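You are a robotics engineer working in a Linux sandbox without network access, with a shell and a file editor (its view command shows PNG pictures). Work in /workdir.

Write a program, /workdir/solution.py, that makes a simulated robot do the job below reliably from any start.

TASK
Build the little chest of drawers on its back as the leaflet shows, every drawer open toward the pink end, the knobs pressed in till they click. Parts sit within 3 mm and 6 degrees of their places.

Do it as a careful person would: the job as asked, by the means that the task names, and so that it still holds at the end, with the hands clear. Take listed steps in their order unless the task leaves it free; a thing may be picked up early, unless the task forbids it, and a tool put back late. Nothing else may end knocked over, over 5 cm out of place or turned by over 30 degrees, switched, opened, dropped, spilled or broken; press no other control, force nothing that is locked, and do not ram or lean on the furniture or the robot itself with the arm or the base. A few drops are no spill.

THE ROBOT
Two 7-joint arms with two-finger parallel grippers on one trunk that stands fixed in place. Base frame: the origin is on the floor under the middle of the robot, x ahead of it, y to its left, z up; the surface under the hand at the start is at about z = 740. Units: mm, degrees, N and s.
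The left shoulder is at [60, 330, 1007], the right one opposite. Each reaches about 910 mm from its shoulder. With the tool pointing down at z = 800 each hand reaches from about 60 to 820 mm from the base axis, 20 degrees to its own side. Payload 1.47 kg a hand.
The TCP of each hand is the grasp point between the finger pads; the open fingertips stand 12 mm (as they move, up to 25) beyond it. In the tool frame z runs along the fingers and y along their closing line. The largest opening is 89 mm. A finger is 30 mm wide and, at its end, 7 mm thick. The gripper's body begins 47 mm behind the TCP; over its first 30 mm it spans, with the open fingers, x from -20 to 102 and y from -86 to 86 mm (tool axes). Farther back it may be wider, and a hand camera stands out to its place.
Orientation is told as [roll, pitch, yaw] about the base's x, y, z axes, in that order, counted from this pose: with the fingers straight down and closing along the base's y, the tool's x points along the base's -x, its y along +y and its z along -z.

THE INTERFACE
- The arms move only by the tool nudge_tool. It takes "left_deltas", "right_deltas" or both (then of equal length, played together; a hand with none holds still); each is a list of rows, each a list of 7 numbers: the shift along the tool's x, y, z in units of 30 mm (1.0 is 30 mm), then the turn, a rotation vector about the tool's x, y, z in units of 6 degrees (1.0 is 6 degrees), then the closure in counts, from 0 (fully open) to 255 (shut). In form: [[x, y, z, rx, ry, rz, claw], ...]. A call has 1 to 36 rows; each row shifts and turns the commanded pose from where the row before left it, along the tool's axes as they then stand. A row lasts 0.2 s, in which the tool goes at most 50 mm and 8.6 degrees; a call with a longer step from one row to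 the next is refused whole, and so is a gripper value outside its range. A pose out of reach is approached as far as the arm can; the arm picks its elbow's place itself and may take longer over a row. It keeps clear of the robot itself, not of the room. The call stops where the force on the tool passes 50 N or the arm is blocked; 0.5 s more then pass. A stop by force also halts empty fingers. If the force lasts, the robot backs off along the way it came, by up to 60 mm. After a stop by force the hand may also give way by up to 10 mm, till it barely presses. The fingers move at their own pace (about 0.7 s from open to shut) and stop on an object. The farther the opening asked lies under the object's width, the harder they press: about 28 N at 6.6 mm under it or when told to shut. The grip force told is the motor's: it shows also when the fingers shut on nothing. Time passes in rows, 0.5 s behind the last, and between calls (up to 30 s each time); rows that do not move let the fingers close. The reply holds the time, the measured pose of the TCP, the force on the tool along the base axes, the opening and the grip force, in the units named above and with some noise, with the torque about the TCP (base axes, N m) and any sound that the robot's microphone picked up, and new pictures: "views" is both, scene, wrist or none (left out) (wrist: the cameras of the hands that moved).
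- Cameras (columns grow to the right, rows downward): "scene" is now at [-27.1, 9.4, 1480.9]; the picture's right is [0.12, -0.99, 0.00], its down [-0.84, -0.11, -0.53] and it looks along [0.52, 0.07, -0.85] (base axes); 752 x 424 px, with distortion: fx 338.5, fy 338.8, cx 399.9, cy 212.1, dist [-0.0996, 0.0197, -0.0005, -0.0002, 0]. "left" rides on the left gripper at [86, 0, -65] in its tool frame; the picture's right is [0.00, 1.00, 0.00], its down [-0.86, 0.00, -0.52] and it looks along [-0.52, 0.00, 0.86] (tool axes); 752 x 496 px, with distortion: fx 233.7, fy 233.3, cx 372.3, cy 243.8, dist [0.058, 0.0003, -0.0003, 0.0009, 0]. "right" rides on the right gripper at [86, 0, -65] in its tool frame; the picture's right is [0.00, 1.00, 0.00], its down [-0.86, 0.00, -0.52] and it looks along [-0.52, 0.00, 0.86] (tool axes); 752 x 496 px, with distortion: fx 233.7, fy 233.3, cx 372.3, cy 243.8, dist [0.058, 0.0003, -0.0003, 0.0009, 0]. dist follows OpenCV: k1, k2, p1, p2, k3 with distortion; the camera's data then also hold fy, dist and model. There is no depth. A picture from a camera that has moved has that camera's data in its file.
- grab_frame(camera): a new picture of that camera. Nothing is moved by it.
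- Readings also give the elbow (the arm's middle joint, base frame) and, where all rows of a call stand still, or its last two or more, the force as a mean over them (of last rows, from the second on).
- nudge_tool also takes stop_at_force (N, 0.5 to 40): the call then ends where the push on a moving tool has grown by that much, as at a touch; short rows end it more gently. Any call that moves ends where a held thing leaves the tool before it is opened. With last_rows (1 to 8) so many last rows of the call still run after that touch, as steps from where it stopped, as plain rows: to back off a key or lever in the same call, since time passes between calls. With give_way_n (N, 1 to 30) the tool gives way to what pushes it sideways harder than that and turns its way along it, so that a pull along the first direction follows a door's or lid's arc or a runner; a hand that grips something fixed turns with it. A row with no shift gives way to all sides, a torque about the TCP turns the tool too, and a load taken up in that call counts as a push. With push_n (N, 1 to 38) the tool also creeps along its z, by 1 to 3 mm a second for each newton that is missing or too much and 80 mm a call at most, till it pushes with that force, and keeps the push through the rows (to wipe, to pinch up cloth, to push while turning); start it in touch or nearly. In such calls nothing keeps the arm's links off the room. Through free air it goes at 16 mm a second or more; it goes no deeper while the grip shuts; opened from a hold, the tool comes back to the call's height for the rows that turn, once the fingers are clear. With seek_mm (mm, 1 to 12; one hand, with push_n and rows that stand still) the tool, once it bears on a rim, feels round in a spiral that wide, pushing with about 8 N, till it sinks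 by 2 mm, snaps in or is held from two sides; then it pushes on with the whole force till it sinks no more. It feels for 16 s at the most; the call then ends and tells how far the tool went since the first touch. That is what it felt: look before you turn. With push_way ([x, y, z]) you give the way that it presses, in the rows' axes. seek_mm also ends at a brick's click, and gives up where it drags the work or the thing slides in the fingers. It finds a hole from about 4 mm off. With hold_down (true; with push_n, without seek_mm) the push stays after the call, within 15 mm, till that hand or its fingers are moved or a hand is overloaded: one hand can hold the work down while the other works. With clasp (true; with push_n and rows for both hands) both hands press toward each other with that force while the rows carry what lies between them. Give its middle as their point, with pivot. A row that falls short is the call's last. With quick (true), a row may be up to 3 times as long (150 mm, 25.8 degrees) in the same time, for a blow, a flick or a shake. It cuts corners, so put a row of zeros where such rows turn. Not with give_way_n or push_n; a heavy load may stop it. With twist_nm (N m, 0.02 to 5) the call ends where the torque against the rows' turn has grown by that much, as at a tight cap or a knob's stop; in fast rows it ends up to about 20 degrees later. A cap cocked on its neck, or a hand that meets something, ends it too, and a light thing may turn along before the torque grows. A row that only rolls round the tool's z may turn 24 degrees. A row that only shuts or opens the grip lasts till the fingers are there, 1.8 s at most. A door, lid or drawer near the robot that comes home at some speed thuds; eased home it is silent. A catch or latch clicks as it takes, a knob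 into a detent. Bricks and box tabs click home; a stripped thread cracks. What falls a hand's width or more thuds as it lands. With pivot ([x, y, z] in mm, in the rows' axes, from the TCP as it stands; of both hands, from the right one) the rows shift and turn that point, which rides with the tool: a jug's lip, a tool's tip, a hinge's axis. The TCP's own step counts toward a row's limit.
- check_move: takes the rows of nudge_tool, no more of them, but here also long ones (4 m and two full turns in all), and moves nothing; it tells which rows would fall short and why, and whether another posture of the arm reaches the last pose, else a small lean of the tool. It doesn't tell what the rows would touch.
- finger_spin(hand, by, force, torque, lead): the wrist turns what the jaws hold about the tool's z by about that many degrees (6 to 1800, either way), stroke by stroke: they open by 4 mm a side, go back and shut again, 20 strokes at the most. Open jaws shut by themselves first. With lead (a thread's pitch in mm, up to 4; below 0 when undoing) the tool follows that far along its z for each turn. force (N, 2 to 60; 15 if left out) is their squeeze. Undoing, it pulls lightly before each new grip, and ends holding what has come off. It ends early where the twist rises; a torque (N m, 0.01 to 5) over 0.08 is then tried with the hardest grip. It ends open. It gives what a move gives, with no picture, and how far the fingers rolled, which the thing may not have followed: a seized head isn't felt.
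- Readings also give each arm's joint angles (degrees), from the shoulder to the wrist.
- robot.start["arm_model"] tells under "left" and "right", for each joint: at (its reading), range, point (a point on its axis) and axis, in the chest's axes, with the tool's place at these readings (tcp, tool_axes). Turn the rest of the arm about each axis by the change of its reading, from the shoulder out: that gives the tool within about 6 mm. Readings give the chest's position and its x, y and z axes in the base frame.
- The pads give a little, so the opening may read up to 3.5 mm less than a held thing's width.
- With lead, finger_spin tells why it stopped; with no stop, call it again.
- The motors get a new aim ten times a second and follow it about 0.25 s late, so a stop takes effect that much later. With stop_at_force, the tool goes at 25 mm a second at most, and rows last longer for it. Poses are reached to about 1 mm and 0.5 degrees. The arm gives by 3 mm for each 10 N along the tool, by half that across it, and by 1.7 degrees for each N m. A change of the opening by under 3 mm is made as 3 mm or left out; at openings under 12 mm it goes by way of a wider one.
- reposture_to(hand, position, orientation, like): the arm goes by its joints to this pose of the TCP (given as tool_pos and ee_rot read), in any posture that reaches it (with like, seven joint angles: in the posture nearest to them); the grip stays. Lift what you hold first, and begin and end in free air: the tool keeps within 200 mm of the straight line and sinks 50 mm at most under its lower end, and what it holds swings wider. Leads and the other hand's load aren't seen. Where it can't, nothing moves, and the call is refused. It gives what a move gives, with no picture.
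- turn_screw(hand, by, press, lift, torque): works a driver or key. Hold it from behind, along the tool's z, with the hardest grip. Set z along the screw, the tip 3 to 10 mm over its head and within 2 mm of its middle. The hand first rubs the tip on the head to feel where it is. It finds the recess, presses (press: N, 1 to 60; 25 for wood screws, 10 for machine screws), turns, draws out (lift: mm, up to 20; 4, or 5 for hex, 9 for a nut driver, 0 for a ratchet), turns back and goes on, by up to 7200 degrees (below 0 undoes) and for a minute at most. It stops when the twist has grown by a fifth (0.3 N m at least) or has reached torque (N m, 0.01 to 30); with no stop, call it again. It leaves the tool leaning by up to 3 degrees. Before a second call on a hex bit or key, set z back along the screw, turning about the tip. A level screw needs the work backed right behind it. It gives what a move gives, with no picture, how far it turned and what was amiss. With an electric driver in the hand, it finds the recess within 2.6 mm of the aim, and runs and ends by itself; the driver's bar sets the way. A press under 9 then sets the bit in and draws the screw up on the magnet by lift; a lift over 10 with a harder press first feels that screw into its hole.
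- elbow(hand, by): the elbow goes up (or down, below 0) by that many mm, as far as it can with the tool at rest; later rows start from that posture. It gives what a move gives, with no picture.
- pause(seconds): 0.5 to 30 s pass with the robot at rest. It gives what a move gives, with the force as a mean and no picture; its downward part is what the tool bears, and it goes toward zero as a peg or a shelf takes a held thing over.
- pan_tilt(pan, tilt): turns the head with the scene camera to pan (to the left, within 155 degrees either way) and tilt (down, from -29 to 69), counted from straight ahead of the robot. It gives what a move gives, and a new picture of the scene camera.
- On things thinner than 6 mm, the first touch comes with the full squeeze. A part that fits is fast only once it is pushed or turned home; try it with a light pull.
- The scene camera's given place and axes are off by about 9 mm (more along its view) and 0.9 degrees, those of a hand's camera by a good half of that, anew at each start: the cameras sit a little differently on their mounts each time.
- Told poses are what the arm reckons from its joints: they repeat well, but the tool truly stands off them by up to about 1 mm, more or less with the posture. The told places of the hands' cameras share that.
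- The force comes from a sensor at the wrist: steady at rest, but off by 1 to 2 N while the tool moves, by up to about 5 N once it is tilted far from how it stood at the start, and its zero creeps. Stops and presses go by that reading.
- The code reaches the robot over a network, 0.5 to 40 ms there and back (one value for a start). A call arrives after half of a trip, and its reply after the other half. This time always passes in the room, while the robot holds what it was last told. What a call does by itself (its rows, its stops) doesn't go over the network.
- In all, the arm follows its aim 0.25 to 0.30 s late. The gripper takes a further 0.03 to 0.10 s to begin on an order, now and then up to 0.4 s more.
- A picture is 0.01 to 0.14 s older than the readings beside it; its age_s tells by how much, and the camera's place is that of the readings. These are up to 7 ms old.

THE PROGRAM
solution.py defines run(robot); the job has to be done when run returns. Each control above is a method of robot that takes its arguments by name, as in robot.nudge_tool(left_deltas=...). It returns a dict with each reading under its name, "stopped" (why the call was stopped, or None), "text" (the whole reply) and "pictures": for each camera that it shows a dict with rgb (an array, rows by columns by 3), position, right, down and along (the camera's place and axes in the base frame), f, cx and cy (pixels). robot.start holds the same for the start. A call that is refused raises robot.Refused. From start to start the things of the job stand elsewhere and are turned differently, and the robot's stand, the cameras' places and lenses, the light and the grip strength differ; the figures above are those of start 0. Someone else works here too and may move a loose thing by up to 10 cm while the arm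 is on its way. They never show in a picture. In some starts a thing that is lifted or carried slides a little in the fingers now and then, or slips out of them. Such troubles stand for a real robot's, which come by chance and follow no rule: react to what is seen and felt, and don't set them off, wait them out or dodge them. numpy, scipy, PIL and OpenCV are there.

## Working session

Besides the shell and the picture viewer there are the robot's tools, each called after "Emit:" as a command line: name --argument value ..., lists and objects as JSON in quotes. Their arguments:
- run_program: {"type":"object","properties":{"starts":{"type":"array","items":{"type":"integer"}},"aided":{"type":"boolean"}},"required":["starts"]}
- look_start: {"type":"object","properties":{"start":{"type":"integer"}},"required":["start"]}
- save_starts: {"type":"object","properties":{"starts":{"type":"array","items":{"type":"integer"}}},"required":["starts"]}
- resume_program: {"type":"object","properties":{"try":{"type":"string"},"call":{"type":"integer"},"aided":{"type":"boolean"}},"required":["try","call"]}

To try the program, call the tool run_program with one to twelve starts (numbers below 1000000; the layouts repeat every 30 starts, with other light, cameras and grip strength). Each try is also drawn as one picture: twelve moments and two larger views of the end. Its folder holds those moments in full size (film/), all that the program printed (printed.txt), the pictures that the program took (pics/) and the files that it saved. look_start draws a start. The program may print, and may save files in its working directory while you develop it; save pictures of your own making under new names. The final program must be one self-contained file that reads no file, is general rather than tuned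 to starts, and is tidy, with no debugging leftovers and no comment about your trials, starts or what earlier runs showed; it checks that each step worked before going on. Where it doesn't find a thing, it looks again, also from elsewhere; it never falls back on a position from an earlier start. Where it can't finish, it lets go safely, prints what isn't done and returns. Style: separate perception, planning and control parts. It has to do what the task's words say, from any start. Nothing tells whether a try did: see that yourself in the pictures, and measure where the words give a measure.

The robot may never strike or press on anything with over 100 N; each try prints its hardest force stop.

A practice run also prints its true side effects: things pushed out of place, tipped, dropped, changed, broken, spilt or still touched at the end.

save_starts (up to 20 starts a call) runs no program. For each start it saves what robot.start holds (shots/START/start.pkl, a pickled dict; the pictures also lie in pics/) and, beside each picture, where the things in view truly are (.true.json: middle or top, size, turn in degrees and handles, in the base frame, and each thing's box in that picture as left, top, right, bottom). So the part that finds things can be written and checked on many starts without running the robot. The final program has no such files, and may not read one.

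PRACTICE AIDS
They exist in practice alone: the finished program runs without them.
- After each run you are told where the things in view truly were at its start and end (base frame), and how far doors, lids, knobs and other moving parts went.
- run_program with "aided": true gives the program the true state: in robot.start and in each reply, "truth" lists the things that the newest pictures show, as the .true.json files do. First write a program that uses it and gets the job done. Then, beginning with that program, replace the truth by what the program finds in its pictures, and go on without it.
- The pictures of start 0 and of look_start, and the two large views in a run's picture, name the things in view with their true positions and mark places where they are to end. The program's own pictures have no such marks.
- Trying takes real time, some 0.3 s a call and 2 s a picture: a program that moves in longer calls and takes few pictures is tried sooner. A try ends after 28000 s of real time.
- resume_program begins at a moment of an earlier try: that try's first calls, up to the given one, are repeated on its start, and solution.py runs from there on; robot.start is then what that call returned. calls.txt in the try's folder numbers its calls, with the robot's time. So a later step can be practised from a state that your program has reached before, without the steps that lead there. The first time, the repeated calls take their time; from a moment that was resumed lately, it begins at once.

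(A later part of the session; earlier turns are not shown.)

```bash
cd /workdir && cat dev/x_log.py dev/xi.py dev/xs.py dev/mk.sh dev/sum.sh dev/pv.py; cat /tmp/t1.py | head -60
```

```text
import time as _time, traceback as _tb
_out=open('dev.txt','w');_state={'rig':None,'n':0,'truth':None,'job':None};SNAP=[]
def note(*a):
    r=_state['rig'];_out.write('%4d %4.0fs cpu%4.0f p%-3d '%(_state['n'],r.readings['time_s'] if r else 0,_time.process_time(),len(LOG)-1)+' '.join(str(x) for x in a)+'\n');_out.flush()
def vec(F): return np.r_[F[:3,3],rotation_vector(F)]
def short(s): return None if not s else s[:75]
_call=Rig.call
def call(self,control,**k):
    _state['rig']=self;_state['n']+=1
    try: r=_call(self,control,**k)
    except Failed as e: note('REFUSED',str(e)[25:90],k.get('hand') and self.readings[k['hand']+'_joint angles'],np.round(k.get('like',0)),np.round(k.get('position',0)),np.round(k.get('orientation',0)));raise
    t=r.get('truth')
    if t: _state['truth']=t['things'] if isinstance(t,dict) else t
    h=re.findall(r"^heard: (.*)",r.get('text',''),re.M)
    if h: note('HEARD',h)
    if r.get('stopped') and 'as much as was asked' not in r['stopped']: note('STOP',control,r['stopped'][:160])
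    return r
Rig.call=call
def terr(thing,F=None):
    F=thing.pose if F is None else F
    try: c=[t for t in truth_things(_state['truth'] or []) if t.kind==thing.kind and t.colour==thing.colour]
    except Exception: return ''
    if not c: return ''
    m=apply(F,thing.shape.middle);t=min(c,key=lambda t:np.linalg.norm(t.middle-m))
    return 'terr %s %.1f'%(m-t.middle,wrap(yaw_of(F)-yaw_of(t.pose),360 if thing.kind=='drawer' else 180) if thing.kind!='knob' else gap(F,t.pose)[1])
def wrapm(cls,name,fmt,before=None):
    f=getattr(cls,name)
    def g(self,*a,**k):
        b=before(self,*a,**k) if before else None
        r=f(self,*a,**k)
        s=fmt(self,r,b,*a,**k)
        if s: note(s)
        return r
    setattr(cls,name,g)
def snap(tag):
    j=_state['job'];SNAP.append((len(LOG)-1,tag,[(t.kind,t.colour,t.pose.copy(),t.place,t.lost) for t in j.world.things]))
_fit0=Tracker._fit
def _fit1(self,*a,**k):
    r=_fit0(self,*a,**k);_state['merit']=r[1];return r
Tracker._fit=_fit1
wrapm(Tracker,'follow',lambda s,r,b,t,p:(snap('follow'),f'follow {t} {r} m{_state["merit"]:.2f} d{gap(b,t.pose)[0]:.1f}/{gap(b,t.pose)[1]:.1f} {terr(t)} {_state.pop("uneven","")}')[1],lambda s,t,p:t.pose.copy())
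wrapm(Tracker,'seek',lambda s,r,b,t,*a:(snap('seek'),f'seek {t} {r} {t.middle} up{t.pose[2,:3]} {terr(t)}')[1])
wrapm(Tracker,'held_pose',lambda s,r,b,t,p,o:(snap('held'),f'held{len(p)} {t} d{vec(shift(z=-15)@inverse(p[0].tool)@r@inverse(b)@p[0].tool@shift(z=15))} {terr(t,r)}')[1],lambda s,t,p,o:t.pose.copy())
wrapm(Tracker,'height_over_seat',lambda s,r,b,t,p:f'height {t} {r}')
def _pl(s,r,b,t,*a):
    if r is None: return 'PLAN none' if t else None
    G=GRIPS[r.thing.kind]
    return f'PLAN {r.action} {r.thing} {r.thing.middle} {r.hand.side} g{G.index(r.grip) if r.grip in G else "-"} c{r.cost:.1f} '+(f'place {r.place[:2,3]} {yaw_of(r.place):.0f}' if r.place is not None else f'spot {r.spot[:3,3]}')+(f' HANDOVER g{G.index(r.second)}' if r.second else '')
wrapm(MovePlanner,'next_move',_pl);wrapm(MovePlanner,'onward',_pl)
_ff=Tracker._fit_freely
def _ff1(self,*a):
    r=_ff(self,*a);_state.setdefault('free',[]).append(round(float(r[1]),2));return r
Tracker._fit_freely=_ff1
wrapm(Tracker,'seek_anyhow',lambda s,r,b,t,p,n,re:(snap('anyhow'),f'anyhow {t} {r} {t.middle} up{t.pose[2,:3]} {terr(t)} P{[x.index for x in p]} near{n.round()} {_state.pop("free",0)}')[1])
_fu=face_unevenness
def face_unevenness(p,F,side,sc):
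    r=_fu(p,F,side,sc)
    if r is not None: _state.setdefault('uneven',set()).add(round(r,3))
    return r
def _mv(s,r,b,*t,**k):
    if 'stop_at_force' in k: return f'  guard {k["stop_at_force"]} {"stop" if r else "free"} err{err(s,t[-1])} F{s.force}'
wrapm(Hand,'move',_mv)
wrapm(Hand,'press',lambda s,r,b,f,**k:f'  press {f} {k} d{s.tool[:3,3]-b} F{s.force}',lambda s,*a,**k:s.tool[:3,3])
wrapm(Hand,'set_opening',lambda s,r,b,o:f'  shut {s.opening} g{s._reading("finger_force")}' if o<b-3 and (o==0 or s._reading('finger_force')>3) else None,lambda s,o:s.opening)
wrapm(Scout,'travel',lambda s,r,b,h,t,*a,**k:f'  at {h.side} {t[:3,3].round()} q{h.joints.round()}' if a else None)
_cal=calibrate_on_holes
def calibrate_on_holes(p,d):
    r=_cal(p,d);note('calibrated',r,[vec(c.correction) for c in dict.fromkeys(x.camera for x in p)]);return r
_F=Failed.__init__
def _Fi(self,m):
    _F(self,m)
    if not isinstance(self,Refused): note('FAILED',m[:200]);snap('failed')
Failed.__init__=_Fi
_J=Job.__init__
def _Ji(self,robot): _J(self,robot);_state['job']=self
Job.__init__=_Ji
STATES={}
def cams_of(j): return dict(scene=j.rig.head,left=j.rig.hands[0].camera,right=j.rig.hands[1].camera)
def save_state(j):
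    w=j.world;m=j.scout.motion
    STATES[_state['n']]=dict(things=[(t.kind,t.colour,t.pose.copy(),t.place,t.lost) for t in w.things],cams={k:(c.correction,c.table_colour) for k,c in cams_of(j).items()},
        hands=[(h.aim,h.claw,m.parking[h]) for h in j.rig.hands],nviews=len(w.clutter.views),readings={k:v for k,v in j.rig.readings.items() if k not in('pictures','truth')})
def plain_views(j):
    names={c:k for k,c in cams_of(j).items()}
    return [(dict(rgb=p.rgb,position=p.told[:3,3],right=p.told[:3,0],down=p.told[:3,1],along=p.told[:3,2],f=p.focal[0],fy=p.focal[1],cx=p.centre[0],cy=p.centre[1],dist=p.dist),names[p.camera],np.packbits(m>0)) for p,m in (j.world.clutter.views if j.world.clutter else [])]
_st=Job._step
def _step(self,*a,**k):
    if all(h.load is None for h in self.rig.hands): save_state(self);note('STATE',_state['n'])
    return _st(self,*a,**k)
Job._step=_step
if 'RESUME' in globals():
    _S=pickle.load(open(f'/workdir/runs/{RESUME[0]}/state.pkl','rb'));_R=_S['states'][RESUME[1]];_state['n']=RESUME[1]
    _Ri=Rig.__init__
    def _Ri2(self,robot):
        class W:
            start=_R['readings'];Refused=robot.Refused
            def __getattr__(s,k): return getattr(robot,k)
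        _Ri(self,W());_state['rig']=self
    Rig.__init__=_Ri2
    def _restore(self):
        j=_state['job'];w=j.world;cams=cams_of(j)
        for t,(k,c,F,pl,lost) in zip(w.things,_R['things']): t.pose,t.place,t.lost=F,pl,lost
        w.extent=_S['extent'];w.fixtures=Boxes(*_S['fixtures'])
        for h,(aim,claw,park) in zip(j.rig.hands,_R['hands']): h.aim,h.claw=aim,claw;self.motion.parking[h]=park
        for k,c in cams.items(): c.correction,c.table_colour=_R['cams'][k]
        w.clutter=Clutter.__new__(Clutter);w.clutter.grid=Grid(2.0);w.clutter.views=[]
        for d,k,m in _S['views'][:_R['nviews']]:
            p=Picture.__new__(Picture);_init(p,d,cams[k]);w.clutter.views.append((p,(m if m.ndim>1 else np.unpackbits(m).reshape(p.rgb.shape[:2])).astype(np.float32)))
        w.clutter.add([],w)
    Scout.survey=_restore
_stage0=Job._stage
def _stage1(self,kind):
    if 'RESUME' in globals() and not self.world.loose(kind) and not _state.get('began'): return True
    _state['began']=True
    return _stage0(self,kind) and kind!=globals().get('STOP_AFTER')
Job._stage=_stage1
_run=run
def run(robot):
    try: _run(robot)
    except Exception: note(_tb.format_exc());print('EXC',_tb.format_exc()[-300:])
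    finally:
        w=_state['job'].world;note('END',[str(t) for t in w.things if t.place is None])
        pickle.dump(dict(states=STATES,views=plain_views(_state['job']),extent=w.extent,fixtures=(w.fixtures.frames,w.fixtures.halves)),open('state.pkl','wb'))
        dump_log(dict(snap=SNAP,extent=w.extent,fixtures=(w.fixtures.frames,w.fixtures.halves),clutter=None if w.clutter is None else w.clutter.field.astype(np.float16)))

# drop injector: DROP = {kind: [lift numbers of that kind]}
_dice=np.random.default_rng(int(_time.time()));_lifts={}
_take=Fitter.take
def _take1(self,move):
    _take(self,move);k=move.thing.kind;_lifts[k]=_lifts.get(k,0)+1
    if _lifts[k] in DROP.get(k,()):
        h=move.hand;w=self.world;T0=h.aim;mo=self.scout.motion
        goal=(w.seat(move.place)[:3,3] if move.place is not None else move.spot[:3,3])
        for tr in range(20):
            s=_dice.choice([0,_dice.uniform(0,1),_dice.uniform(0,1),1]) if 'SHARE' not in globals() else SHARE
            d=(goal-move.thing.middle)*(1,1,0)*s+np.r_[_dice.normal(0,4,2),_dice.uniform(-30,20)+35*(s>0.05)*(k=='knob')]
            T=pose(T0[:3,3]+d,rotation(_dice.normal(0,1,3)*(6,6,25*s+3))@T0[:3,:3])
            q=mo.stance(h,[T],h.opening,h.cargo)[0]
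            if q is not None and mo.room_for_arm(h,q[None],h.opening,h.cargo,True)[0]>8: break
        self.scout._drive(h,q,T);note('INJECT',move.thing,'share %.2f'%s,move.thing.middle)
        h.set_opening(move.grip.width+20);h.move(h.aim,rest=3);h.set_opening(move.grip.width-7)
Fitter.take=_take1

STOP_AFTER='cross divider'
DROP={'long divider':[1],'cross divider':[1]}
#!/bin/bash
# dev build; mk.sh [run call] builds for resuming there
cd /workdir
if [ -n "$1" ]; then echo "RESUME=('$1',$2)" > dev/x_resume.py; ./build.sh dev/x_resume.py dev/x_common.py dev/x_log.py "${@:3}"; else ./build.sh dev/x_common.py dev/x_log.py "${@:3}"; fi
#!/bin/bash
# summary of a run number: failures, sounds, end
for d in /workdir/runs/$1_start*; do echo "== $(basename $d)"; grep -E "FAILED|END|Traceback|Error|REFUSED|PLAN none|spot|HEARD.*thud|STOP" $d/dev.txt | grep -v "sank and bears" | cut -c1-${2:-170}; done
# usage: pv.py run idx[,idx..] [k] [crop x0,y0,x1,y1] [noov]
exec(open('dev/base.py').read())
def open_run(d):
    P,cams,ex=load_run(d)
    for p in P:
        if p is not None: c=Camera();c.correction=p.logged;c.table_colour=p.camera.table_colour;p.camera=c
    return P,ex
def world_at(ex,i,first=False):
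    s=[x for x in ex['snap'] if x[0]<=i];s=s[-1] if not first else [x for x in ex['snap'] if x[0]>=i][0]
    w=World();w.things=[];w.extent=ex['extent'];w.fixtures=Boxes(*ex['fixtures'])
    for k,c,F,pl,lost in s[2]: t=Thing(k,F,c,lost);t.place=pl;w.things.append(t)
    return w
if __name__=='__main__' and len(sys.argv)>2 and sys.argv[0].endswith('pv.py'):
    P,ex=open_run('runs/'+sys.argv[1]);k=int(sys.argv[3]) if len(sys.argv)>3 else 1;box=[int(v) for v in sys.argv[4].split(',')] if len(sys.argv)>4 and ',' in sys.argv[4] else None;ims=[]
    for i in map(int,sys.argv[2].split(',')):
        w=world_at(ex,i);p=P[i];it=[] if 'noov' in sys.argv else [(t.shape,t.pose,w.solids([t]).grown(-.2)) if t.kind!='knob' else apply(t.pose,[(0,0,0),(0,0,-17.5)]) for t in w.things if not t.lost]
        ims.append(overlay(p,it,k,box,0.8))
    vt.save('v/a.png',grid(ims,min(len(ims),max(1,1600//ims[0].shape[1]))))
class FR:
    def __init__(s,st): s.start=st
def offline(d,i,first=False):
    P,ex=open_run('runs/'+d);w=world_at(ex,i,first);n=int(d.split('start')[1])%30
    rig=Rig(FR(pickle.load(open(f'shots/{n}/start.pkl','rb'))));mo=MotionPlanner(w,rig.hands)
    if ex['clutter'] is not None: w.clutter=Clutter.__new__(Clutter);w.clutter.grid=Grid(2.0);w.clutter.field=ex['clutter'].astype(np.float32)
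    for h in rig.hands: mo.parking[h]=mo.stance(h,[tool_down(290,h.arm.shoulder[1]*.97,TABLE+350,math.copysign(90,h.arm.shoulder[1]))])[0]
    return P,w,mo,MovePlanner(w,mo)
exec(open('/workdir/dev/pv.py').read().split("if __name__")[0]+"class FR:"+open('/workdir/dev/pv.py').read().split("class FR:")[1])
for run,i in (('018_start4',25),('023_start4',7),('023_start4',25)):
    P,w,mo,pl=offline(run,i)
    t=w.find('long divider')[0];G=GRIPS[t.kind];t0=time.time();m=pl.next_move([t]);print(time.time()-t0,m.action,m.cost,m.hand.side,G.index(m.grip),m.grip.bears,m.grip.tool[:3,3],m.second and m.second.tool[:3,3],m.spot[:3,3])
```

```bash
cd /workdir && cut -c1-210 runs/026_start6/dev.txt | head -120
```

```text
  29   51s cpu   5 p13  calibrated 28 [array([ 0.71, -4.35, -8.27,  0.1 ,  0.06, -0.57]), array([-1.84, -3.4 ,  5.87, -0.38,  0.16, -0.25]), array([-0.18,  2.54,  0.45, -0.62, -0.13, -0.46])]
  29   51s cpu   6 p13  follow pink drawer True m0.66 d0.5/171.8 terr [0.36 1.1  0.  ] -0.9 {0.035}
  29   51s cpu   6 p13  follow pink drawer True m0.65 d0.3/176.4 terr [-0.18  0.91  0.  ] 0.2 {0.037, 0.13}
  29   51s cpu   6 p13  follow teal drawer True m0.74 d0.6/2.0 terr [0.55 0.86 0.  ] 0.2 {0.202}
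  29   51s cpu   6 p13  follow teal drawer True m0.84 d0.1/172.3 terr [-0.01  0.67 -0.  ] 0.5 {0.034, 0.141}
  29   51s cpu   7 p13  follow back True m0.76 d17.2/0.3 terr [-0.15  0.59 -0.  ] -0.3 
  29   51s cpu   7 p13  follow sleeve True m0.72 d16.2/0.1 terr [-0.09  1.33  0.01] -0.1 
  29   51s cpu   8 p13  seek white drawer True [ 458.7  -128.18  770.  ] up[0. 0. 1.] terr [-0.3   0.82  0.  ] -0.4
  29   51s cpu   9 p13  seek white drawer True [327.7  -85.17 770.  ] up[0. 0. 1.] terr [ 0.7  -0.17 -0.  ] -0.1
  29   51s cpu  10 p13  calibrated 45 [array([ 0.75, -4.33, -8.4 ,  0.09,  0.08, -0.61]), array([-1.95, -3.23,  5.87, -0.34,  0.17, -0.24]), array([-0.19,  2.63,  0.41, -0.62, -0.13, -0.48])]
  29   51s cpu  11 p13  follow long divider True m0.74 d1.0/0.8 terr [0.39 0.56 0.01] -0.1 {0.022, 0.138, 0.027}
  29   51s cpu  11 p13  follow cross divider True m0.68 d1.2/0.8 terr [0.28 0.71 0.01] -0.1 
  29   51s cpu  11 p13  follow cross divider True m0.74 d1.8/2.0 terr [ 1.56  0.75 -0.02] -0.1 
  29   51s cpu  13 p13  seek knob True [480.08 198.78 747.  ] up[1. 0. 0.] terr [0.08 1.78 0.  ] 0.0
  29   51s cpu  14 p13  seek knob True [ 716.9 -168.3  747. ] up[1. 0. 0.] terr [61.9 35.7  0. ] 134.0
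  29   51s cpu  16 p13  seek knob True [ 655.22 -203.24  747.  ] up[1. 0. 0.] terr [0.22 0.76 0.  ] 1.0
  29   51s cpu  17 p13  seek knob True [ 544.46 -176.62  747.  ] up[1. 0. 0.] terr [0.46 0.38 0.  ] 0.0
  29   51s cpu  18 p13  seek knob True [634.42 170.62 747.  ] up[1. 0. 0.] terr [0.42 1.62 0.  ] 3.0
  29   51s cpu  19 p13  seek knob True [613.32  34.06 747.  ] up[ 1. -0.  0.] terr [0.32 0.06 0.  ] 2.0
  29   51s cpu  21 p13  STATE 29
  29   51s cpu  25 p13  PLAN build in sleeve [377.91 325.33 770.01] left g12 c0.1 place [0. 0.] 0
  33   82s cpu  25 p13    at left [443. 318. 860.] q[  3.  -7.  -1. 144.   0.  43.  86.]
  35   85s cpu  25 p14  follow sleeve True m0.92 d0.4/0.1 terr [-0.23  0.99  0.01] -0.1 
  37   87s cpu  25 p15  follow sleeve True m0.87 d0.2/0.0 terr [-0.23  1.15  0.  ] -0.1 
  39   90s cpu  25 p15    guard 4 free err[ 0.1  -0.11  0.02 -0.18  0.22 -0.03] F[-0.1  0.   0. ]
  40   92s cpu  25 p15    shut 4.9 g23.7
  43   97s cpu  26 p15    at left [560.  79. 856.] q[ 27.  24.  -1. 105.   0.  52. 110.]
  44   98s cpu  26 p16  held1 sleeve d[-0.32 -0.3  -0.14 -0.23 -0.15  0.1 ] terr [-0.19  1.23  0.86] -0.4
  44   98s cpu  26 p16  follow back True m1.00 d0.3/0.0 terr [-0.41  0.58  0.  ] -0.3 
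  46  101s cpu  26 p17  held1 sleeve d[ 0.25  0.35  0.12 -0.22  0.08  0.02] terr [-0.26  1.05 -0.06] -0.4
  46  101s cpu  26 p17  follow back True m0.93 d0.3/0.0 terr [-0.08  0.62  0.  ] -0.3 
  48  104s cpu  26 p17    guard 3 free err[-0.7   0.18  0.32  0.17 -0.11 -0.26] F[ 0.2  0.  -0.8]
  49  105s cpu  26 p17    guard 5 free err[-0.6   0.08 -0.18  0.18 -0.01 -0.26] F[ 0.2 -0.1 -0.7]
  50  106s cpu  26 p17    guard 6 free err[ 0.2  -0.22  1.62  0.07 -0.1  -0.26] F[-0.3  0.6  2.5]
  54  111s cpu  26 p18  follow sleeve True m0.94 d0.7/0.2 terr [ 0.58  0.42 -0.  ] -0.5 
  54  111s cpu  26 p18  height sleeve -0.1623188823135706
  60  120s cpu  27 p20  follow sleeve True m0.94 d0.2/0.0 terr [ 0.37  0.55 -0.  ] -0.5 
  60  120s cpu  27 p20  height sleeve -0.24439616092706729
  60  120s cpu  27 p20  STATE 60
  60  120s cpu  27 p20  PLAN build in long divider [539.39 300.56 776.01] left g0 c0.4 place [0. 0.] 90
  61  122s cpu  27 p20    at left [538. 301. 873.] q[  8.   8.  -5. 124.   1.  47. -87.]
  63  125s cpu  27 p21  follow long divider True m0.99 d0.6/0.4 terr [0.05 0.73 0.  ] 0.0 
  65  127s cpu  28 p22  follow long divider True m1.00 d0.0/0.3 terr [0.19 0.72 0.  ] -0.1 
  67  130s cpu  28 p22    guard 4 free err[-0.03  0.08  0.43 -0.1  -0.2   0.17] F[ 0.  -0.3  0.1]
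  68  131s cpu  28 p22    shut 2.8 g22.4
  71  135s cpu  28 p22  INJECT long divider share 0.00 [539.74 299.84 902.21]
  72  136s cpu  28 p22  HEARD ['thud']
  74  139s cpu  28 p22    shut 0.0 g20.3
  76  142s cpu  28 p22    at left [495.  87. 910.] q[ 24.   9.   5. 116.  -1.  55.  24.]
  76  142s cpu  28 p22  FAILED the long divider slipped out
  76  142s cpu  28 p22  STATE 76
  86  158s cpu  38 p25  anyhow long divider True [482.47 310.38 741.5 ] up[-0. -1. -0.] terr [0.47 1.38 0.5 ] -0.1 P[23, 24, 25] near[496.  86. 873.] [0.79, 0.71, 0.77, 0.62, 0.3, 0.02, 0.05, 0.79, 0.79]
  93  182s cpu  50 p27  anyhow long divider True [482.08 310.26 741.5 ] up[-0. -1. -0.] terr [0.08 1.26 0.5 ] -0.1 P[26, 27, 23, 24] near[482. 310. 742.] [0.83, 0.71, 0.66, 0.45, 0.45, 0.83, 0.83]
  93  182s cpu  50 p27  follow cross divider True m0.81 d0.5/0.7 terr [0.1  0.53 0.01] 0.0 
  93  182s cpu  50 p27  follow cross divider True m0.79 d0.3/0.3 terr [ 1.89  0.48 -0.01] -0.1 
  93  182s cpu  50 p27  follow knob True m0.74 d1.1/2.0 terr [-0.22  0.88  0.  ] 2.0 
  93  182s cpu  50 p27  STATE 93
  93  182s cpu  57 p27  PLAN drag long divider [482.08 310.26 741.5 ] left g- c9.9 spot [486.08 324.14 741.5 ]
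  95  205s cpu  57 p27    at left [482. 310. 828.] q[  1.   4.   2. 137.  -0.  39. -42.]
  98  211s cpu  57 p27    guard 2 stop err[-0.38 -0.06  4.1   0.14  0.14 -0.  ] F[-0.1 -0.2  0.6]
  99  213s cpu  57 p27    press 6 {'along': array([-25.98,  15.  ,   0.  ])} d[-23.1  13.9   0.1] F[ 1.3 -1.9  6.4]
 100  214s cpu  57 p27  STATE 100
 109  229s cpu  67 p30  anyhow long divider True [461.9  323.27 741.5 ] up[ 0. -1.  0.] terr [-0.1   0.27  0.5 ] 0.0 P[28, 29, 30] near[456. 325. 742.] [0.92, 0.91, 0.5, 0.3, 0.28, 0.53, 0.92, 0.92]
 116  253s cpu  78 p32  anyhow long divider True [462.06 323.42 741.5 ] up[-0. -1. -0.] terr [0.06 0.42 0.5 ] -0.0 P[31, 32, 28, 29] near[462. 323. 742.] [0.94, 0.95, 0.94, 0.6, 0.91, 0.94, 0.94]
 116  253s cpu  79 p32  follow cross divider True m0.73 d0.3/0.5 terr [-0.06  0.57  0.02] -0.3 
 116  253s cpu  79 p32  follow cross divider True m0.65 d0.8/0.4 terr [1.37 0.44 0.03] -0.1 
 116  253s cpu  79 p32  follow knob True m0.76 d0.4/2.0 terr [-0.52  1.18  0.  ] 0.0 
 116  253s cpu  79 p32  STATE 116
 116  253s cpu  81 p32  PLAN hand over long divider [462.06 323.42 741.5 ] left g37 c12.8 spot [402.17  21.21 852.63] HANDOVER g3
 117  267s cpu  81 p32    at left [462. 323. 820.] q[  4.   2.  -3. 142.   0.  36.  89.]
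 119  269s cpu  81 p33  follow long divider True m0.83 d0.3/0.0 terr [-0.11  0.15  0.5 ] -0.1 
 121  271s cpu  81 p34  follow long divider True m0.81 d0.1/0.0 terr [-0.19  0.04  0.5 ] -0.1 
 123  274s cpu  81 p34    guard 4 free err[-0.01 -0.24 -0.26  0.1  -0.   -0.03] F[-0.1 -0.4  0. ]
 125  276s cpu  81 p34    shut 59.8 g19.7
 129  283s cpu  81 p34    at left [382.  13. 881.] q[ 27.  -7.  16. 150. 137.  22.  78.]
 130  284s cpu  81 p35  held1 long divider d[ 0.23 -0.2   0.09 -0.09 -0.14  0.12] terr [1.05 0.36 0.85] -0.1
 133  290s cpu  81 p35    at right [382. -70. 948.] q[ 48. -27.  -9. 158. 106.  15. 104.]
 134  291s cpu  81 p36  held1 long divider d[-0.08  0.05  0.09 -0.06 -0.08 -0.03] terr [1.06 0.32 0.82] -0.1
 136  293s cpu  81 p36  STOP nudge_tool stopped in row 2 (left hand): the held thing left the tool; the commanded pose is now the measured one
 136  293s cpu  81 p36    guard 4 stop err[ -9.96 -17.38  14.1    0.09  -0.08  -0.04] F[ 0.2 -0.2 -0.1]
 136  293s cpu  81 p36  FAILED the right hand met something on its way round the long divider
 141  298s cpu  81 p36  STATE 141
 156  325s cpu  92 p39  anyhow long divider True [391.93 -34.29 777.51] up[-0.5  -0.85 -0.16] terr [-0.07  0.71  0.51] -0.1 P[37, 38, 39] near[390.  -1. 870.] [0.87, 0.87, 0.55, 0.4, 0.43, 0.04, 0.02, 0.25, 0.3
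 163  348s cpu 103 p41  anyhow long divider True [391.99 -34.25 776.93] up[-0.5  -0.85 -0.14] terr [-0.01  0.75 -0.07] 0.0 P[40, 41, 37, 38] near[392. -34. 778.] [0.82, 0.67, 0.4, 0.44, 0.28, 0.81, 0.4, 0.24]
 163  348s cpu 104 p41  follow pink drawer True m0.84 d0.9/0.5 terr [-0.17  0.46  0.  ] -0.4 {0.038}
 163  348s cpu 104 p41  follow pink drawer True m0.80 d0.3/1.0 terr [ 0.1   0.49 -0.  ] -0.8 {0.024}
 163  348s cpu 104 p41  follow teal drawer True m0.73 d0.1/0.0 terr [ 0.38  0.38 -0.  ] 0.2 {0.282}
 163  348s cpu 104 p41  follow white drawer True m0.86 d0.6/0.2 terr [-0.48  0.48  0.  ] -0.2 {0.026}
 163  348s cpu 104 p41  follow white drawer True m0.78 d0.4/0.1 terr [ 0.3  -0.45 -0.  ] -0.2 {0.046}
 163  348s cpu 105 p41  follow sleeve True m0.79 d0.8/0.1 terr [-0.04 -0.1  -0.01] -0.4 
 163  348s cpu 105 p41  STATE 163
 163  348s cpu 110 p41  PLAN hand over long divider [391.99 -34.25 776.93] left g36 c10.5 spot [402.17  21.21 852.63] HANDOVER g1
 165  370s cpu 110 p41    at left [391. -46. 858.] q[ 54.  12.   5. 126. -48.  45. -85.]
 167  372s cpu 110 p42  follow long divider True m0.81 d1.1/0.0 terr [ 0.52  1.68 -0.07] 0.0 
 169  374s cpu 110 p43  follow long divider True m0.78 d0.3/0.0 terr [ 0.25  1.46 -0.07] 0.0 
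 171  377s cpu 110 p43    guard 4 free err[ 0.3   0.45  0.09 -0.02  0.09 -0.04] F[ 0.  -0.6 -0.1]
 172  378s cpu 110 p43    shut 59.8 g20.0
 176  389s cpu 110 p43    at left [418.   8. 900.] q[ 34.  -5.   6. 145. 128.  21.  84.]
 177  390s cpu 111 p44  held1 long divider d[-0.26 -0.23 -0.37  0.09  0.05 -0.31] terr [0.85 0.12 0.41] 0.0
 181  397s cpu 111 p44    at right [350. -68. 927.] q[ 68. -30. -25. 158. 129.   5.  79.]
 182  398s cpu 111 p45  held1 long divider d[ 0.01  0.1  -0.11 -0.2  -0.12 -0.1 ] terr [0.83 0.25 0.3 ] 0.2
 184  402s cpu 111 p45    guard 4 free err[-0.27 -0.17  0.33 -0.06  0.05  0.15] F[ 0.2 -0.3  0.2]
 185  403s cpu 111 p45    shut 3.1 g22.2
 189  408s cpu 112 p47  held2 long divider d[ 0.61  0.18 -0.23 -0.04 -0.36 -0.2 ] terr [0.17 0.32 0.5 ] 0.1
 189  408s cpu 112 p47  PLAN build in long divider [389.13   0.32 870.47] right g1 c0.0 place [0. 0.] 90
 192  413s cpu 112 p47  REFUSED  it found no way there; nothing moved [65.6, -12.3, -23.1, 151.5, 137.0, 16.5, 72.9] [ 58.   1. -16. 130.  91.  32.   5.] [420.  96. 965.] [-52. -26. 154.]
 193  413s cpu 112 p47  REFUSED  it found no way there; nothing moved [65.6, -12.3, -23.1, 151.5, 137.0, 16.5, 72.9] [ 45.   3.  -2. 117.  59.  43. -18.] [ 417.  132. 1025.] [ -47.   12. -164.]
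 195  414s cpu 112 p47  REFUSED  it found no way there; nothing moved [72.0, -22.6, -24.3, 150.1, 122.3, 4.2, 89.1] [ 63.  -6. -17. 127.  82.  27.  16.] [ 422.  111. 1058.] [-57. -22. 155.]
 195  414s cpu 112 p47  FAILED the right arm has no free way
 196  415s cpu 112 p47    shut 2.8 g21.5
 196  415s cpu 112 p47  PLAN build in long divider [388.31  -0.13 930.01] right g1 c0.0 place [0. 0.] 90
 197  415s cpu 112 p47  REFUSED  it found no way there; nothing moved [72.0, -22.6, -24.3, 150.1, 122.4, 4.3, 89.1] [ 63.  -6. -16. 129.  82.  24.  16.] [ 425.   98. 1030.] [-54. -21. 152.]
 198  415s cpu 112 p47  REFUSED  it found no way there; nothing moved [72.0, -22.6, -24.3, 150.1, 122.4, 4.3, 89.1] [ 32.  -1.  13. 115.  52.  39. -10.] [ 424.  137. 1080.] [ -45.   18. -167.]
 203  427s cpu 112 p47    at right [495.  86. 910.] q[  42.   28.    2.   88.   -1.   64. -129.]
 208  435s cpu 113 p49  held2 long divider d[ 0.54 -0.08 -0.64 -0.09 -0.1  -0.06] terr [-0.9   0.03  0.64] -0.1
 208  435s cpu 113 p49  follow sleeve True m0.88 d0.1/0.0 terr [ 0.04 -0.2  -0.01] -0.4 
 211  439s cpu 114 p51  held2 long divider d[-0.04  0.14  0.23  0.09 -0.02  0.09] terr [-1.04 -0.06  0.71] -0.2
 211  439s cpu 114 p51  follow sleeve True m0.86 d0.1/0.0 terr [-0.07 -0.11 -0.02] -0.3 
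 213  442s cpu 114 p51    guard 3 free err[-0.1   0.26 -0.47 -0.23 -0.06 -0.06] F[-0.1  0.2 -0.1]
 214  446s cpu 114 p51    guard 5 free err[-0.2   0.26  0.23  0.18 -0.01 -0.07] F[ 0.5 -0.1  0.1]
```

```bash
cd /workdir && cut -c1-200 runs/026_start6/dev.txt | tail -n +121 | grep -v "follow" | head -70; echo ======; cut -c1-200 runs/026_start7/dev.txt | grep -v "follow\|guard\|seek " | tail -n +8 | head -70
```

```text
 215  447s cpu 114 p51    guard 6 free err[-0.6   0.76  2.03  0.15 -0.21 -0.07] F[-1.6 -0.7  3.7]
 219  452s cpu 114 p52  height long divider 0.10042528341193702
 225  463s cpu 115 p54  height sleeve 0.04795401958801904
 225  463s cpu 115 p54  height long divider 0.1055577444346909
 225  463s cpu 115 p54  STATE 225
 225  463s cpu 117 p54  PLAN build in cross divider [575.94 300.57 776.02] left g2 c0.2 place [ 0.  21.5] 0
 226  467s cpu 117 p54    at left [579. 322. 873.] q[ -0.  17.   1. 112.  -0.  54. -89.]
 232  474s cpu 117 p56    guard 4 free err[ 0.03 -0.13  0.53 -0.2   0.29 -0.19] F[-0.1 -0.2  0.1]
 233  476s cpu 117 p56    shut 2.8 g22.0
 236  480s cpu 117 p56  INJECT cross divider share 0.00 [581.68 291.69 885.51]
 237  481s cpu 117 p56  HEARD ['thud']
 239  483s cpu 117 p56    shut 0.0 g20.2
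 240  485s cpu 117 p56    at left [477. 110. 910.] q[ 28.   4.   0. 122.  -0.  54. -69.]
 240  485s cpu 117 p56  FAILED the cross divider slipped out
 240  485s cpu 117 p56  STATE 240
 251  503s cpu 127 p59  anyhow cross divider True [555.36 291.61 762.06] up[-0. -1. -0.] terr [0.36 0.61 1.06] 0.3 P[57, 58, 59] near[474.  90. 872.] [0.88, 0.88, 0.52, 0.79, 0.59, 0.06, 0.06, 0.05, 0
 258  526s cpu 138 p61  anyhow cross divider True [555.03 291.69 761.61] up[-0. -1. -0.] terr [0.03 0.69 0.61] 0.3 P[60, 61, 57, 58] near[555. 292. 762.] [0.91, 0.92, 0.58, 0.88, 0.69, 0.91, 0.27, 0.2
 258  526s cpu 139 p61  STATE 258
 258  526s cpu 155 p61  PLAN hand over cross divider [555.03 291.69 761.61] left g44 c21.4 spot [390.    21.21 848.79] HANDOVER g2
 260  559s cpu 155 p61    at left [554. 252. 834.] q[  8.  16.   1. 120.  -0.  44. -82.]
 266  566s cpu 155 p63    guard 4 stop err[ 0.08 -0.43  4.37  0.08  0.15 -0.16] F[-1.5  0.   1.5]
 266  566s cpu 155 p63  FAILED the fingers met something on their way round the cross divider
 270  571s cpu 155 p63  STATE 270
 280  588s cpu 165 p66  anyhow cross divider True [554.98 291.53 762.24] up[ 0.   -1.   -0.01] terr [-0.02  0.53  1.24] 0.3 P[64, 65, 66] near[555. 292. 762.] [0.87, 0.88, 0.59, 0.53, 0.36, 0.28, 0.28
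 287  611s cpu 177 p68  anyhow cross divider True [554.92 291.72 761.62] up[ 0.   -1.   -0.02] terr [-0.08  0.72  0.62] 0.4 P[67, 68, 64, 65] near[555. 292. 762.] [0.91, 0.57, 0.93, 0.55, 0.44, 0.91, 
 287  611s cpu 177 p68  STATE 287
 287  611s cpu 181 p68  PLAN hand over cross divider [554.92 291.72 761.62] left g44 c20.9 spot [390.    21.21 848.79] HANDOVER g2
 289  632s cpu 182 p68    at left [553. 252. 834.] q[  6.  15.   3. 122.  -1.  42. -81.]
 295  639s cpu 182 p70    guard 4 stop err[-3.33 -0.12  4.56  0.04  0.16  0.08] F[-8.7  0.8  7. ]
 295  639s cpu 182 p70  FAILED the fingers met something on their way round the cross divider
 299  644s cpu 182 p70  STATE 299
 299  644s cpu 182 p70  PLAN build in cross divider [611.87 300.83 776.01] left g2 c0.0 place [ 0.  21.5] 0
 300  646s cpu 183 p70    at left [614. 322. 873.] q[  0.  23.   1. 102.  -0.  56. -89.]
 306  653s cpu 183 p72    guard 4 free err[ 0.13  0.   -0.66 -0.1  -0.16  0.01] F[0.  0.  0.1]
 307  654s cpu 183 p72    shut 2.8 g21.8
 310  659s cpu 183 p72    at left [477. 110. 910.] q[ 26.   4.   2. 122.  -0.  54. -69.]
 314  666s cpu 184 p74  held2 cross divider d[ 0.36 -0.01 -0.56 -0.14  0.03  0.14] terr [0.23 0.26 0.12] 0.3
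 317  670s cpu 184 p76  held2 cross divider d[ 0.06  0.   -0.02 -0.02 -0.07  0.06] terr [0.22 0.41 0.33] 0.2
 319  673s cpu 185 p76    guard 3 free err[ 0.33 -0.2   0.49  0.11 -0.02  0.05] F[ 0.1 -0.3 -0.2]
 320  677s cpu 185 p76    guard 5 free err[-0.17  0.3   0.09  0.11 -0.02  0.05] F[ 0.3  0.  -0.1]
 321  678s cpu 185 p76    guard 6 free err[ 0.33 -0.    1.99 -0.19  0.01  0.05] F[-0.9  1.2  3.5]
 325  682s cpu 185 p77  height cross divider 0.16643907502123056
 325  682s cpu 185 p77  STATE 325
 336  702s cpu 195 p80  anyhow cross divider True [555.06 291.55 762.28] up[ 0. -1. -0.] terr [0.06 0.55 1.28] 0.4 P[78, 79, 80] near[555. 292. 762.] [0.89, 0.53, 0.57, 0.54, 0.46, 0.32, 0.32]
 343  726s cpu 207 p82  anyhow cross divider True [554.81 291.73 761.75] up[ 0.   -1.   -0.01] terr [-0.19  0.73  0.75] 0.4 P[81, 82, 78, 79] near[555. 292. 762.] [0.93, 0.57, 0.86, 0.92, 0.62, 0.93, 
 343  726s cpu 208 p82  STATE 343
 343  726s cpu 212 p82  PLAN hand over cross divider [554.81 291.73 761.75] left g46 c19.2 spot [390.    21.21 848.79] HANDOVER g0
 345  748s cpu 212 p82    at left [554. 332. 834.] q[ -0.  15.  -0. 122.   0.  43. -91.]
 351  754s cpu 213 p84    guard 4 stop err[ 0.26 -0.06  4.53 -0.08  0.26  0.13] F[-0.4  0.1  1.3]
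 351  754s cpu 213 p84  FAILED the fingers met something on their way round the cross divider
 355  759s cpu 213 p84  STATE 355
 365  776s cpu 223 p87  anyhow cross divider True [555.05 291.57 762.05] up[ 0. -1. -0.] terr [0.05 0.57 1.05] 0.4 P[85, 86, 87] near[555. 291. 762.] [0.89, 0.57, 0.54, 0.53, 0.42, 0.33, 0.33]
 372  800s cpu 235 p89  anyhow cross divider True [554.89 291.58 761.68] up[ 0.   -1.   -0.01] terr [-0.11  0.58  0.68] 0.4 P[88, 89, 85, 86] near[555. 292. 762.] [0.93, 0.57, 0.93, 0.59, 0.5, 0.93, 0
 372  800s cpu 236 p89  STATE 372
 372  800s cpu 240 p89  PLAN hand over cross divider [554.89 291.58 761.68] left g46 c19.2 spot [390.    21.21 848.79] HANDOVER g0
 374  822s cpu 240 p89    at left [555. 332. 834.] q[ -0.  15.   0. 122.  -0.  43. -91.]
 380  828s cpu 240 p91    guard 4 stop err[-1.86  0.28  3.73  0.06  0.15 -0.08] F[-2.4  0.   1.5]
 380  828s cpu 240 p91  FAILED the fingers met something on their way round the cross divider
 384  833s cpu 240 p91  STATE 384
 394  850s cpu 250 p94  anyhow cross divider True [554.92 291.49 762.09] up[ 0. -1. -0.] terr [-0.08  0.49  1.09] 0.3 P[92, 93, 94] near[555. 291. 762.] [0.9, 0.55, 0.53, 0.55, 0.42, 0.33, 0.33]
 401  875s cpu 262 p96  anyhow cross divider True [554.85 291.67 761.69] up[ 0.   -1.   -0.01] terr [-0.15  0.67  0.69] 0.4 P[95, 96, 92, 93] near[555. 291. 762.] [0.95, 0.94, 0.56, 0.64, 0.49, 0.94, 
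 401  875s cpu 263 p96  STATE 401
 401  875s cpu 267 p96  PLAN hand over cross divider [554.85 291.67 761.69] left g46 c19.2 spot [390.    21.21 848.79] HANDOVER g0
 403  896s cpu 267 p96    at left [554. 332. 834.] q[ -0.  15.   0. 122.  -0.  42. -91.]
 409  902s cpu 267 p98    guard 4 stop err[ 0.07  0.6   4.52  0.06  0.23 -0.06] F[-0.2  0.1  1.1]
 409  902s cpu 267 p98  FAILED the fingers met something on their way round the cross divider
 413  907s cpu 267 p98  STATE 413
 423  925s cpu 278 p101 anyhow cross divider True [554.97 291.66 762.27] up[ 0. -1. -0.] terr [-0.03  0.66  1.27] 0.4 P[99, 100, 101] near[555. 291. 762.] [0.86, 0.62, 0.55, 0.52, 0.45, 0.34, 0.34]
 430  949s cpu 289 p103 anyhow cross divider True [554.93 291.84 761.79] up[ 0.   -1.   -0.01] terr [-0.07  0.84  0.79] 0.3 P[102, 103, 99, 100] near[555. 292. 762.] [0.9, 0.56, 0.81, 0.52, 0.51, 0.9,
 430  949s cpu 290 p103 STATE 430
======
  43   98s cpu  27 p16  held1 sleeve d[ 0.23  1.05  0.13  0.59 -0.21 -0.09] terr [-0.37 -0.16 -0.7 ] -0.2
  45  101s cpu  27 p17  held1 sleeve d[ 0.27  0.01  0.04 -0.01  0.14  0.02] terr [-0.31  0.13 -0.78] -0.2
  53  112s cpu  28 p18  height sleeve -1.004465679934583
  61  127s cpu  28 p20  height sleeve -0.8571416782627921
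  61  127s cpu  28 p20  STATE 61
  61  127s cpu  29 p20  PLAN build in long divider [489.76 399.43 776.01] left g0 c1.3 place [0. 0.] 90
  62  130s cpu  29 p20    at left [489. 399. 873.] q[-46.   1.  37. 133.  -0.  46. -99.]
  69  138s cpu  29 p22    shut 2.7 g24.8
  72  143s cpu  29 p22  INJECT long divider share 0.00 [490.27 398.32 902.11]
  73  144s cpu  29 p22  HEARD ['thud']
  75  146s cpu  29 p22    shut 0.0 g22.4
  76  148s cpu  30 p22    at left [360. 231. 910.] q[ 18. -27.   0. 152.   0.  55. -47.]
  76  148s cpu  30 p22  FAILED the long divider slipped out
  76  148s cpu  30 p22  STATE 76
  85  164s cpu  40 p25  anyhow long divider True [433.58 410.15 743.25] up[-0.   -1.   -0.08] terr [0.58 0.15 2.25] 0.2 P[23, 24, 25] near[360. 231. 873.] [0.79, 0.83, 0.81, 0.68, 0.53, 0.04, 0.03, 0.
  92  188s cpu  52 p27  anyhow long divider True [433.52 410.29 741.5 ] up[-0. -1.  0.] terr [0.52 0.29 0.5 ] 0.2 P[26, 27, 23, 24] near[434. 410. 743.] [0.91, 0.87, 0.8, 0.42, 0.61, 0.89, 0.91, 0.91]
  92  188s cpu  52 p27  STATE 92
  92  188s cpu  56 p27  PLAN drag long divider [433.52 410.29 741.5 ] left g- c10.1 spot [428.84 428.8  741.5 ]
  94  209s cpu  56 p27    at left [434. 410. 828.] q[  -8.   -3.   -4.  146.   -0.   37. -102.]
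  98  217s cpu  56 p27    press 6 {'along': array([-34.64,  20.  ,   0.  ])} d[-33.   20.1   0.1] F[ 1.5 -1.5  4.4]
  99  219s cpu  56 p27  STATE 99
 109  236s cpu  66 p30  anyhow long divider True [407.17 429.67 741.5 ] up[ 0. -1. -0.] terr [ 0.17 -0.33  0.5 ] -0.4 P[28, 29, 30] near[399. 430. 742.] [0.93, 0.96, 0.64, 0.46, 0.31, 0.48, 0.94, 0.94
 116  259s cpu  77 p32  anyhow long divider True [407.31 429.51 741.5 ] up[-0. -1.  0.] terr [ 0.31 -0.49  0.5 ] -0.5 P[31, 32, 28, 29] near[407. 430. 741.] [0.95, 0.95, 0.75, 0.78, 0.58, 0.95, 0.95, 
 116  259s cpu  77 p32  STATE 116
 116  259s cpu  78 p32  PLAN hand over long divider [407.31 429.51 741.5 ] left g37 c15.5 spot [338.   121.21 848.79] HANDOVER g2
 117  273s cpu  78 p32    at left [407. 430. 820.] q[-16.  -5.   0. 150.  -0.  35.  72.]
 125  282s cpu  79 p34    shut 59.8 g18.5
 129  288s cpu  79 p34    at left [338. 113. 883.] q[ -2. -22.  20. 160.  72.  53. 144.]
 130  289s cpu  79 p35  held1 long divider d[-0.25  0.42  0.36  0.08 -0.2  -0.1 ] terr [-0.7  -0.28 -0.51] 0.1
 132  292s cpu  79 p35    at right [377.  31. 937.] q[ 17.  -8.  22. 141.  72.  38. -17.]
 133  293s cpu  79 p36  held1 long divider d[-0.06  0.06  0.03  0.18 -0.06  0.01] terr [-0.54 -0.37 -0.56] 0.2
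 136  298s cpu  79 p36  STOP nudge_tool stopped in row 1 (left hand): the held thing left the tool; the commanded pose is now the measured one
 136  298s cpu  79 p36    shut 3.1 g24.2
 140  302s cpu  79 p38  held2 long divider d[-0.56  0.13 -1.43  0.04 -0.13 -0.44] terr [-0.46 -0.07  0.2 ] 0.6
 140  302s cpu  79 p38  PLAN build in long divider [338.54  96.93 868.2 ] right g2 c2.9 place [0. 0.] 90
 145  314s cpu  79 p38    at right [376. 196. 910.] q[ 60.  31.  -1.  84.   1.  65. 124.]
 152  324s cpu  81 p40  held2 long divider d[ 1.4   0.21  0.41  0.   -0.15  0.16] terr [-0.47 -0.96  0.15] 0.2
 155  328s cpu  81 p42  held2 long divider d[-0.2  -0.23  0.07  0.04 -0.19  0.12] terr [ 0.16 -0.22  0.31] 0.6
 163  341s cpu  82 p43  height long divider -0.0810180651005794
 171  356s cpu  82 p45  height sleeve -0.8812494155238255
 171  356s cpu  82 p45  height long divider -1.4872760624388093
 171  356s cpu  82 p45  STATE 171
 171  356s cpu  84 p45  PLAN build in cross divider [526.68 399.64 776.02] left g3 c0.3 place [  0.  -21.5] 0
 173  363s cpu  84 p45    at left [528. 421. 873.] q[-11.   9.  -0. 122.  -0.  50.  79.]
 180  371s cpu  85 p47    shut 2.7 g24.7
 183  375s cpu  85 p47  INJECT cross divider share 0.00 [532.52 390.83 887.03]
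 184  376s cpu  85 p47  HEARD ['thud']
 186  378s cpu  85 p47    shut 0.0 g22.6
 187  381s cpu  85 p47    at left [388. 220. 910.] q[ 14. -20.   4. 146.   2.  53.  42.]
 187  381s cpu  85 p47  FAILED the cross divider slipped out
 187  381s cpu  85 p47  STATE 187
 196  395s cpu  95 p50  anyhow cross divider True [512.36 393.24 760.68] up[-0.   -1.    0.05] terr [ 0.36  0.24 -0.32] -0.4 P[48, 49, 50] near[370. 211. 874.] [0.75, 0.53, 0.6, 0.25, 0.33, 0.06, 0.09
 203  419s cpu 105 p52  anyhow cross divider True [512.58 392.89 761.55] up[-0.   -1.    0.04] terr [ 0.58 -0.11  0.55] -0.6 P[51, 52, 48, 49] near[512. 393. 761.] [0.79, 0.77, 0.59, 0.58, 0.48, 0.78,
 203  419s cpu 105 p52  STATE 203
 203  419s cpu 117 p52  PLAN none
 203  419s cpu 117 p52  PLAN build in cross divider [562.84 399.63 775.96] left g3 c0.4 place [  0.  -21.5] 0
 204  442s cpu 117 p52    at left [565. 421. 873.] q[ -9.  15.  -1. 114.   0.  53.  80.]
 211  450s cpu 117 p54    shut 2.7 g24.7
 214  456s cpu 117 p54    at left [388. 220. 910.] q[ 14. -20.   4. 146.   2.  53.  42.]
 219  465s cpu 118 p56  held2 cross divider d[-0.01  0.9  -0.74  0.22 -0.32 -0.01] terr [ 1.02 -0.91  0.48] -0.5
 222  468s cpu 119 p58  held2 cross divider d[-0.1   0.05  0.05  0.13  0.26 -0.05] terr [ 1.29 -0.73  0.07] -0.4
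 230  482s cpu 119 p59  height cross divider -0.3307404967903267
 230  482s cpu 119 p59  STATE 230
 230  482s cpu 127 p59  PLAN hand over cross divider [512.58 392.89 761.55] left g36 c28.4 spot [ 398.   -121.21  891.21] HANDOVER g12
 233  497s cpu 127 p59    at left [517. 433. 833.] q[-10.  12.  -2. 125.   0.  45.  76.]
 239  505s cpu 127 p61  FAILED the fingers met something on their way round the cross divider
 243  510s cpu 127 p61  STATE 243
 253  525s cpu 137 p64  anyhow cross divider True [511.86 392.73 760.76] up[-0. -1. -0.] terr [-0.14 -0.27 -0.24] -0.4 P[62, 63, 64] near[513. 393. 762.] [0.91, 0.58, 0.44, 0.44, 0.35, 0.9, 0.35, 0.34
 260  549s cpu 149 p66  anyhow cross divider True [512.25 392.85 760.86] up[ 0.   -1.   -0.01] terr [ 0.25 -0.15 -0.14] -0.5 P[65, 66, 62, 63] near[512. 393. 761.] [0.87, 0.87, 0.54, 0.7, 0.74, 0.87, 
 260  549s cpu 149 p66  STATE 260
```

```bash
cd /workdir && cut -c1-200 runs/026_start8/dev.txt | grep -v "follow\|guard\|seek " | tail -n +8 | head -24; python3 dev/pv.py 026_start6 57,58,60,61 1 noov
```

```text
  46   99s cpu  25 p16  held1 sleeve d[-0.15  0.39 -0.02 -0.23  0.05  0.09] terr [ 0.22 -1.17 -0.32] 0.1
  48  102s cpu  26 p17  held1 sleeve d[ 0.14 -0.07  0.09  0.08  0.04 -0.08] terr [-0.14 -1.02 -0.02] 0.1
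  56  111s cpu  26 p18  height sleeve -0.49426218133521616
  62  121s cpu  26 p20  height sleeve -0.5699728637187036
  62  121s cpu  26 p20  STATE 62
  62  121s cpu  27 p20  PLAN build in long divider [640.06 299.58 776.06] left g0 c0.5 place [0. 0.] 90
  63  124s cpu  27 p20    at left [637. 300. 873.] q[  3.  24.   0. 101.  -0.  53. -87.]
  70  133s cpu  27 p22    shut 2.8 g24.7
  73  137s cpu  27 p22  INJECT long divider share 0.00 [640.42 298.87 901.89]
  74  138s cpu  27 p22  HEARD ['thud']
  76  140s cpu  27 p22    shut 0.0 g22.7
  78  144s cpu  27 p22    at left [653. 140. 910.] q[19. 33. -1. 81.  1. 66. 16.]
  78  144s cpu  27 p22  FAILED the long divider slipped out
  78  144s cpu  27 p22  STATE 78
  87  159s cpu  38 p25  anyhow long divider True [604.73 306.2  754.55] up[ 0.   -0.88 -0.47] terr [-0.27 -0.8  -0.45] 0.1 P[23, 24, 25] near[654. 140. 872.] [0.9, 0.54, 0.39, 0.3, 0.42, 0.01, 0.05, 0
  94  183s cpu  46 p27  anyhow long divider True [608.12 305.99 741.5 ] up[ 0. -1.  0.] terr [  3.12  -1.01 -13.5 ] -0.0 P[26, 27, 23, 24] near[ 753. -621.  776.] [0.05, 0.25, 0.45]
  94  183s cpu  46 p27  STATE 94
  94  183s cpu  70 p27  PLAN none
  94  183s cpu  76 p27  PLAN none
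  94  183s cpu  76 p27  FAILED no hand can bring the long divider to its place
  96  214s cpu  76 p27  STATE 96
 103  226s cpu  86 p30  anyhow long divider True [605.24 306.49 753.95] up[-0.   -0.89 -0.47] terr [ 0.24 -0.51 -1.05] 0.0 P[28, 29, 30] near[608. 306. 742.] [0.82, 0.81, 0.6, 0.71, 0.68, 0.01, 0.39, 
 110  250s cpu  98 p32  anyhow long divider True [605.28 306.19 754.63] up[ 0.   -0.88 -0.48] terr [ 0.28 -0.81 -0.37] 0.0 P[31, 32, 28, 29] near[605. 306. 754.] [0.79, 0.77, 0.44, 0.45, 0.41, 0.78, 0
 110  250s cpu  98 p32  STATE 110
```

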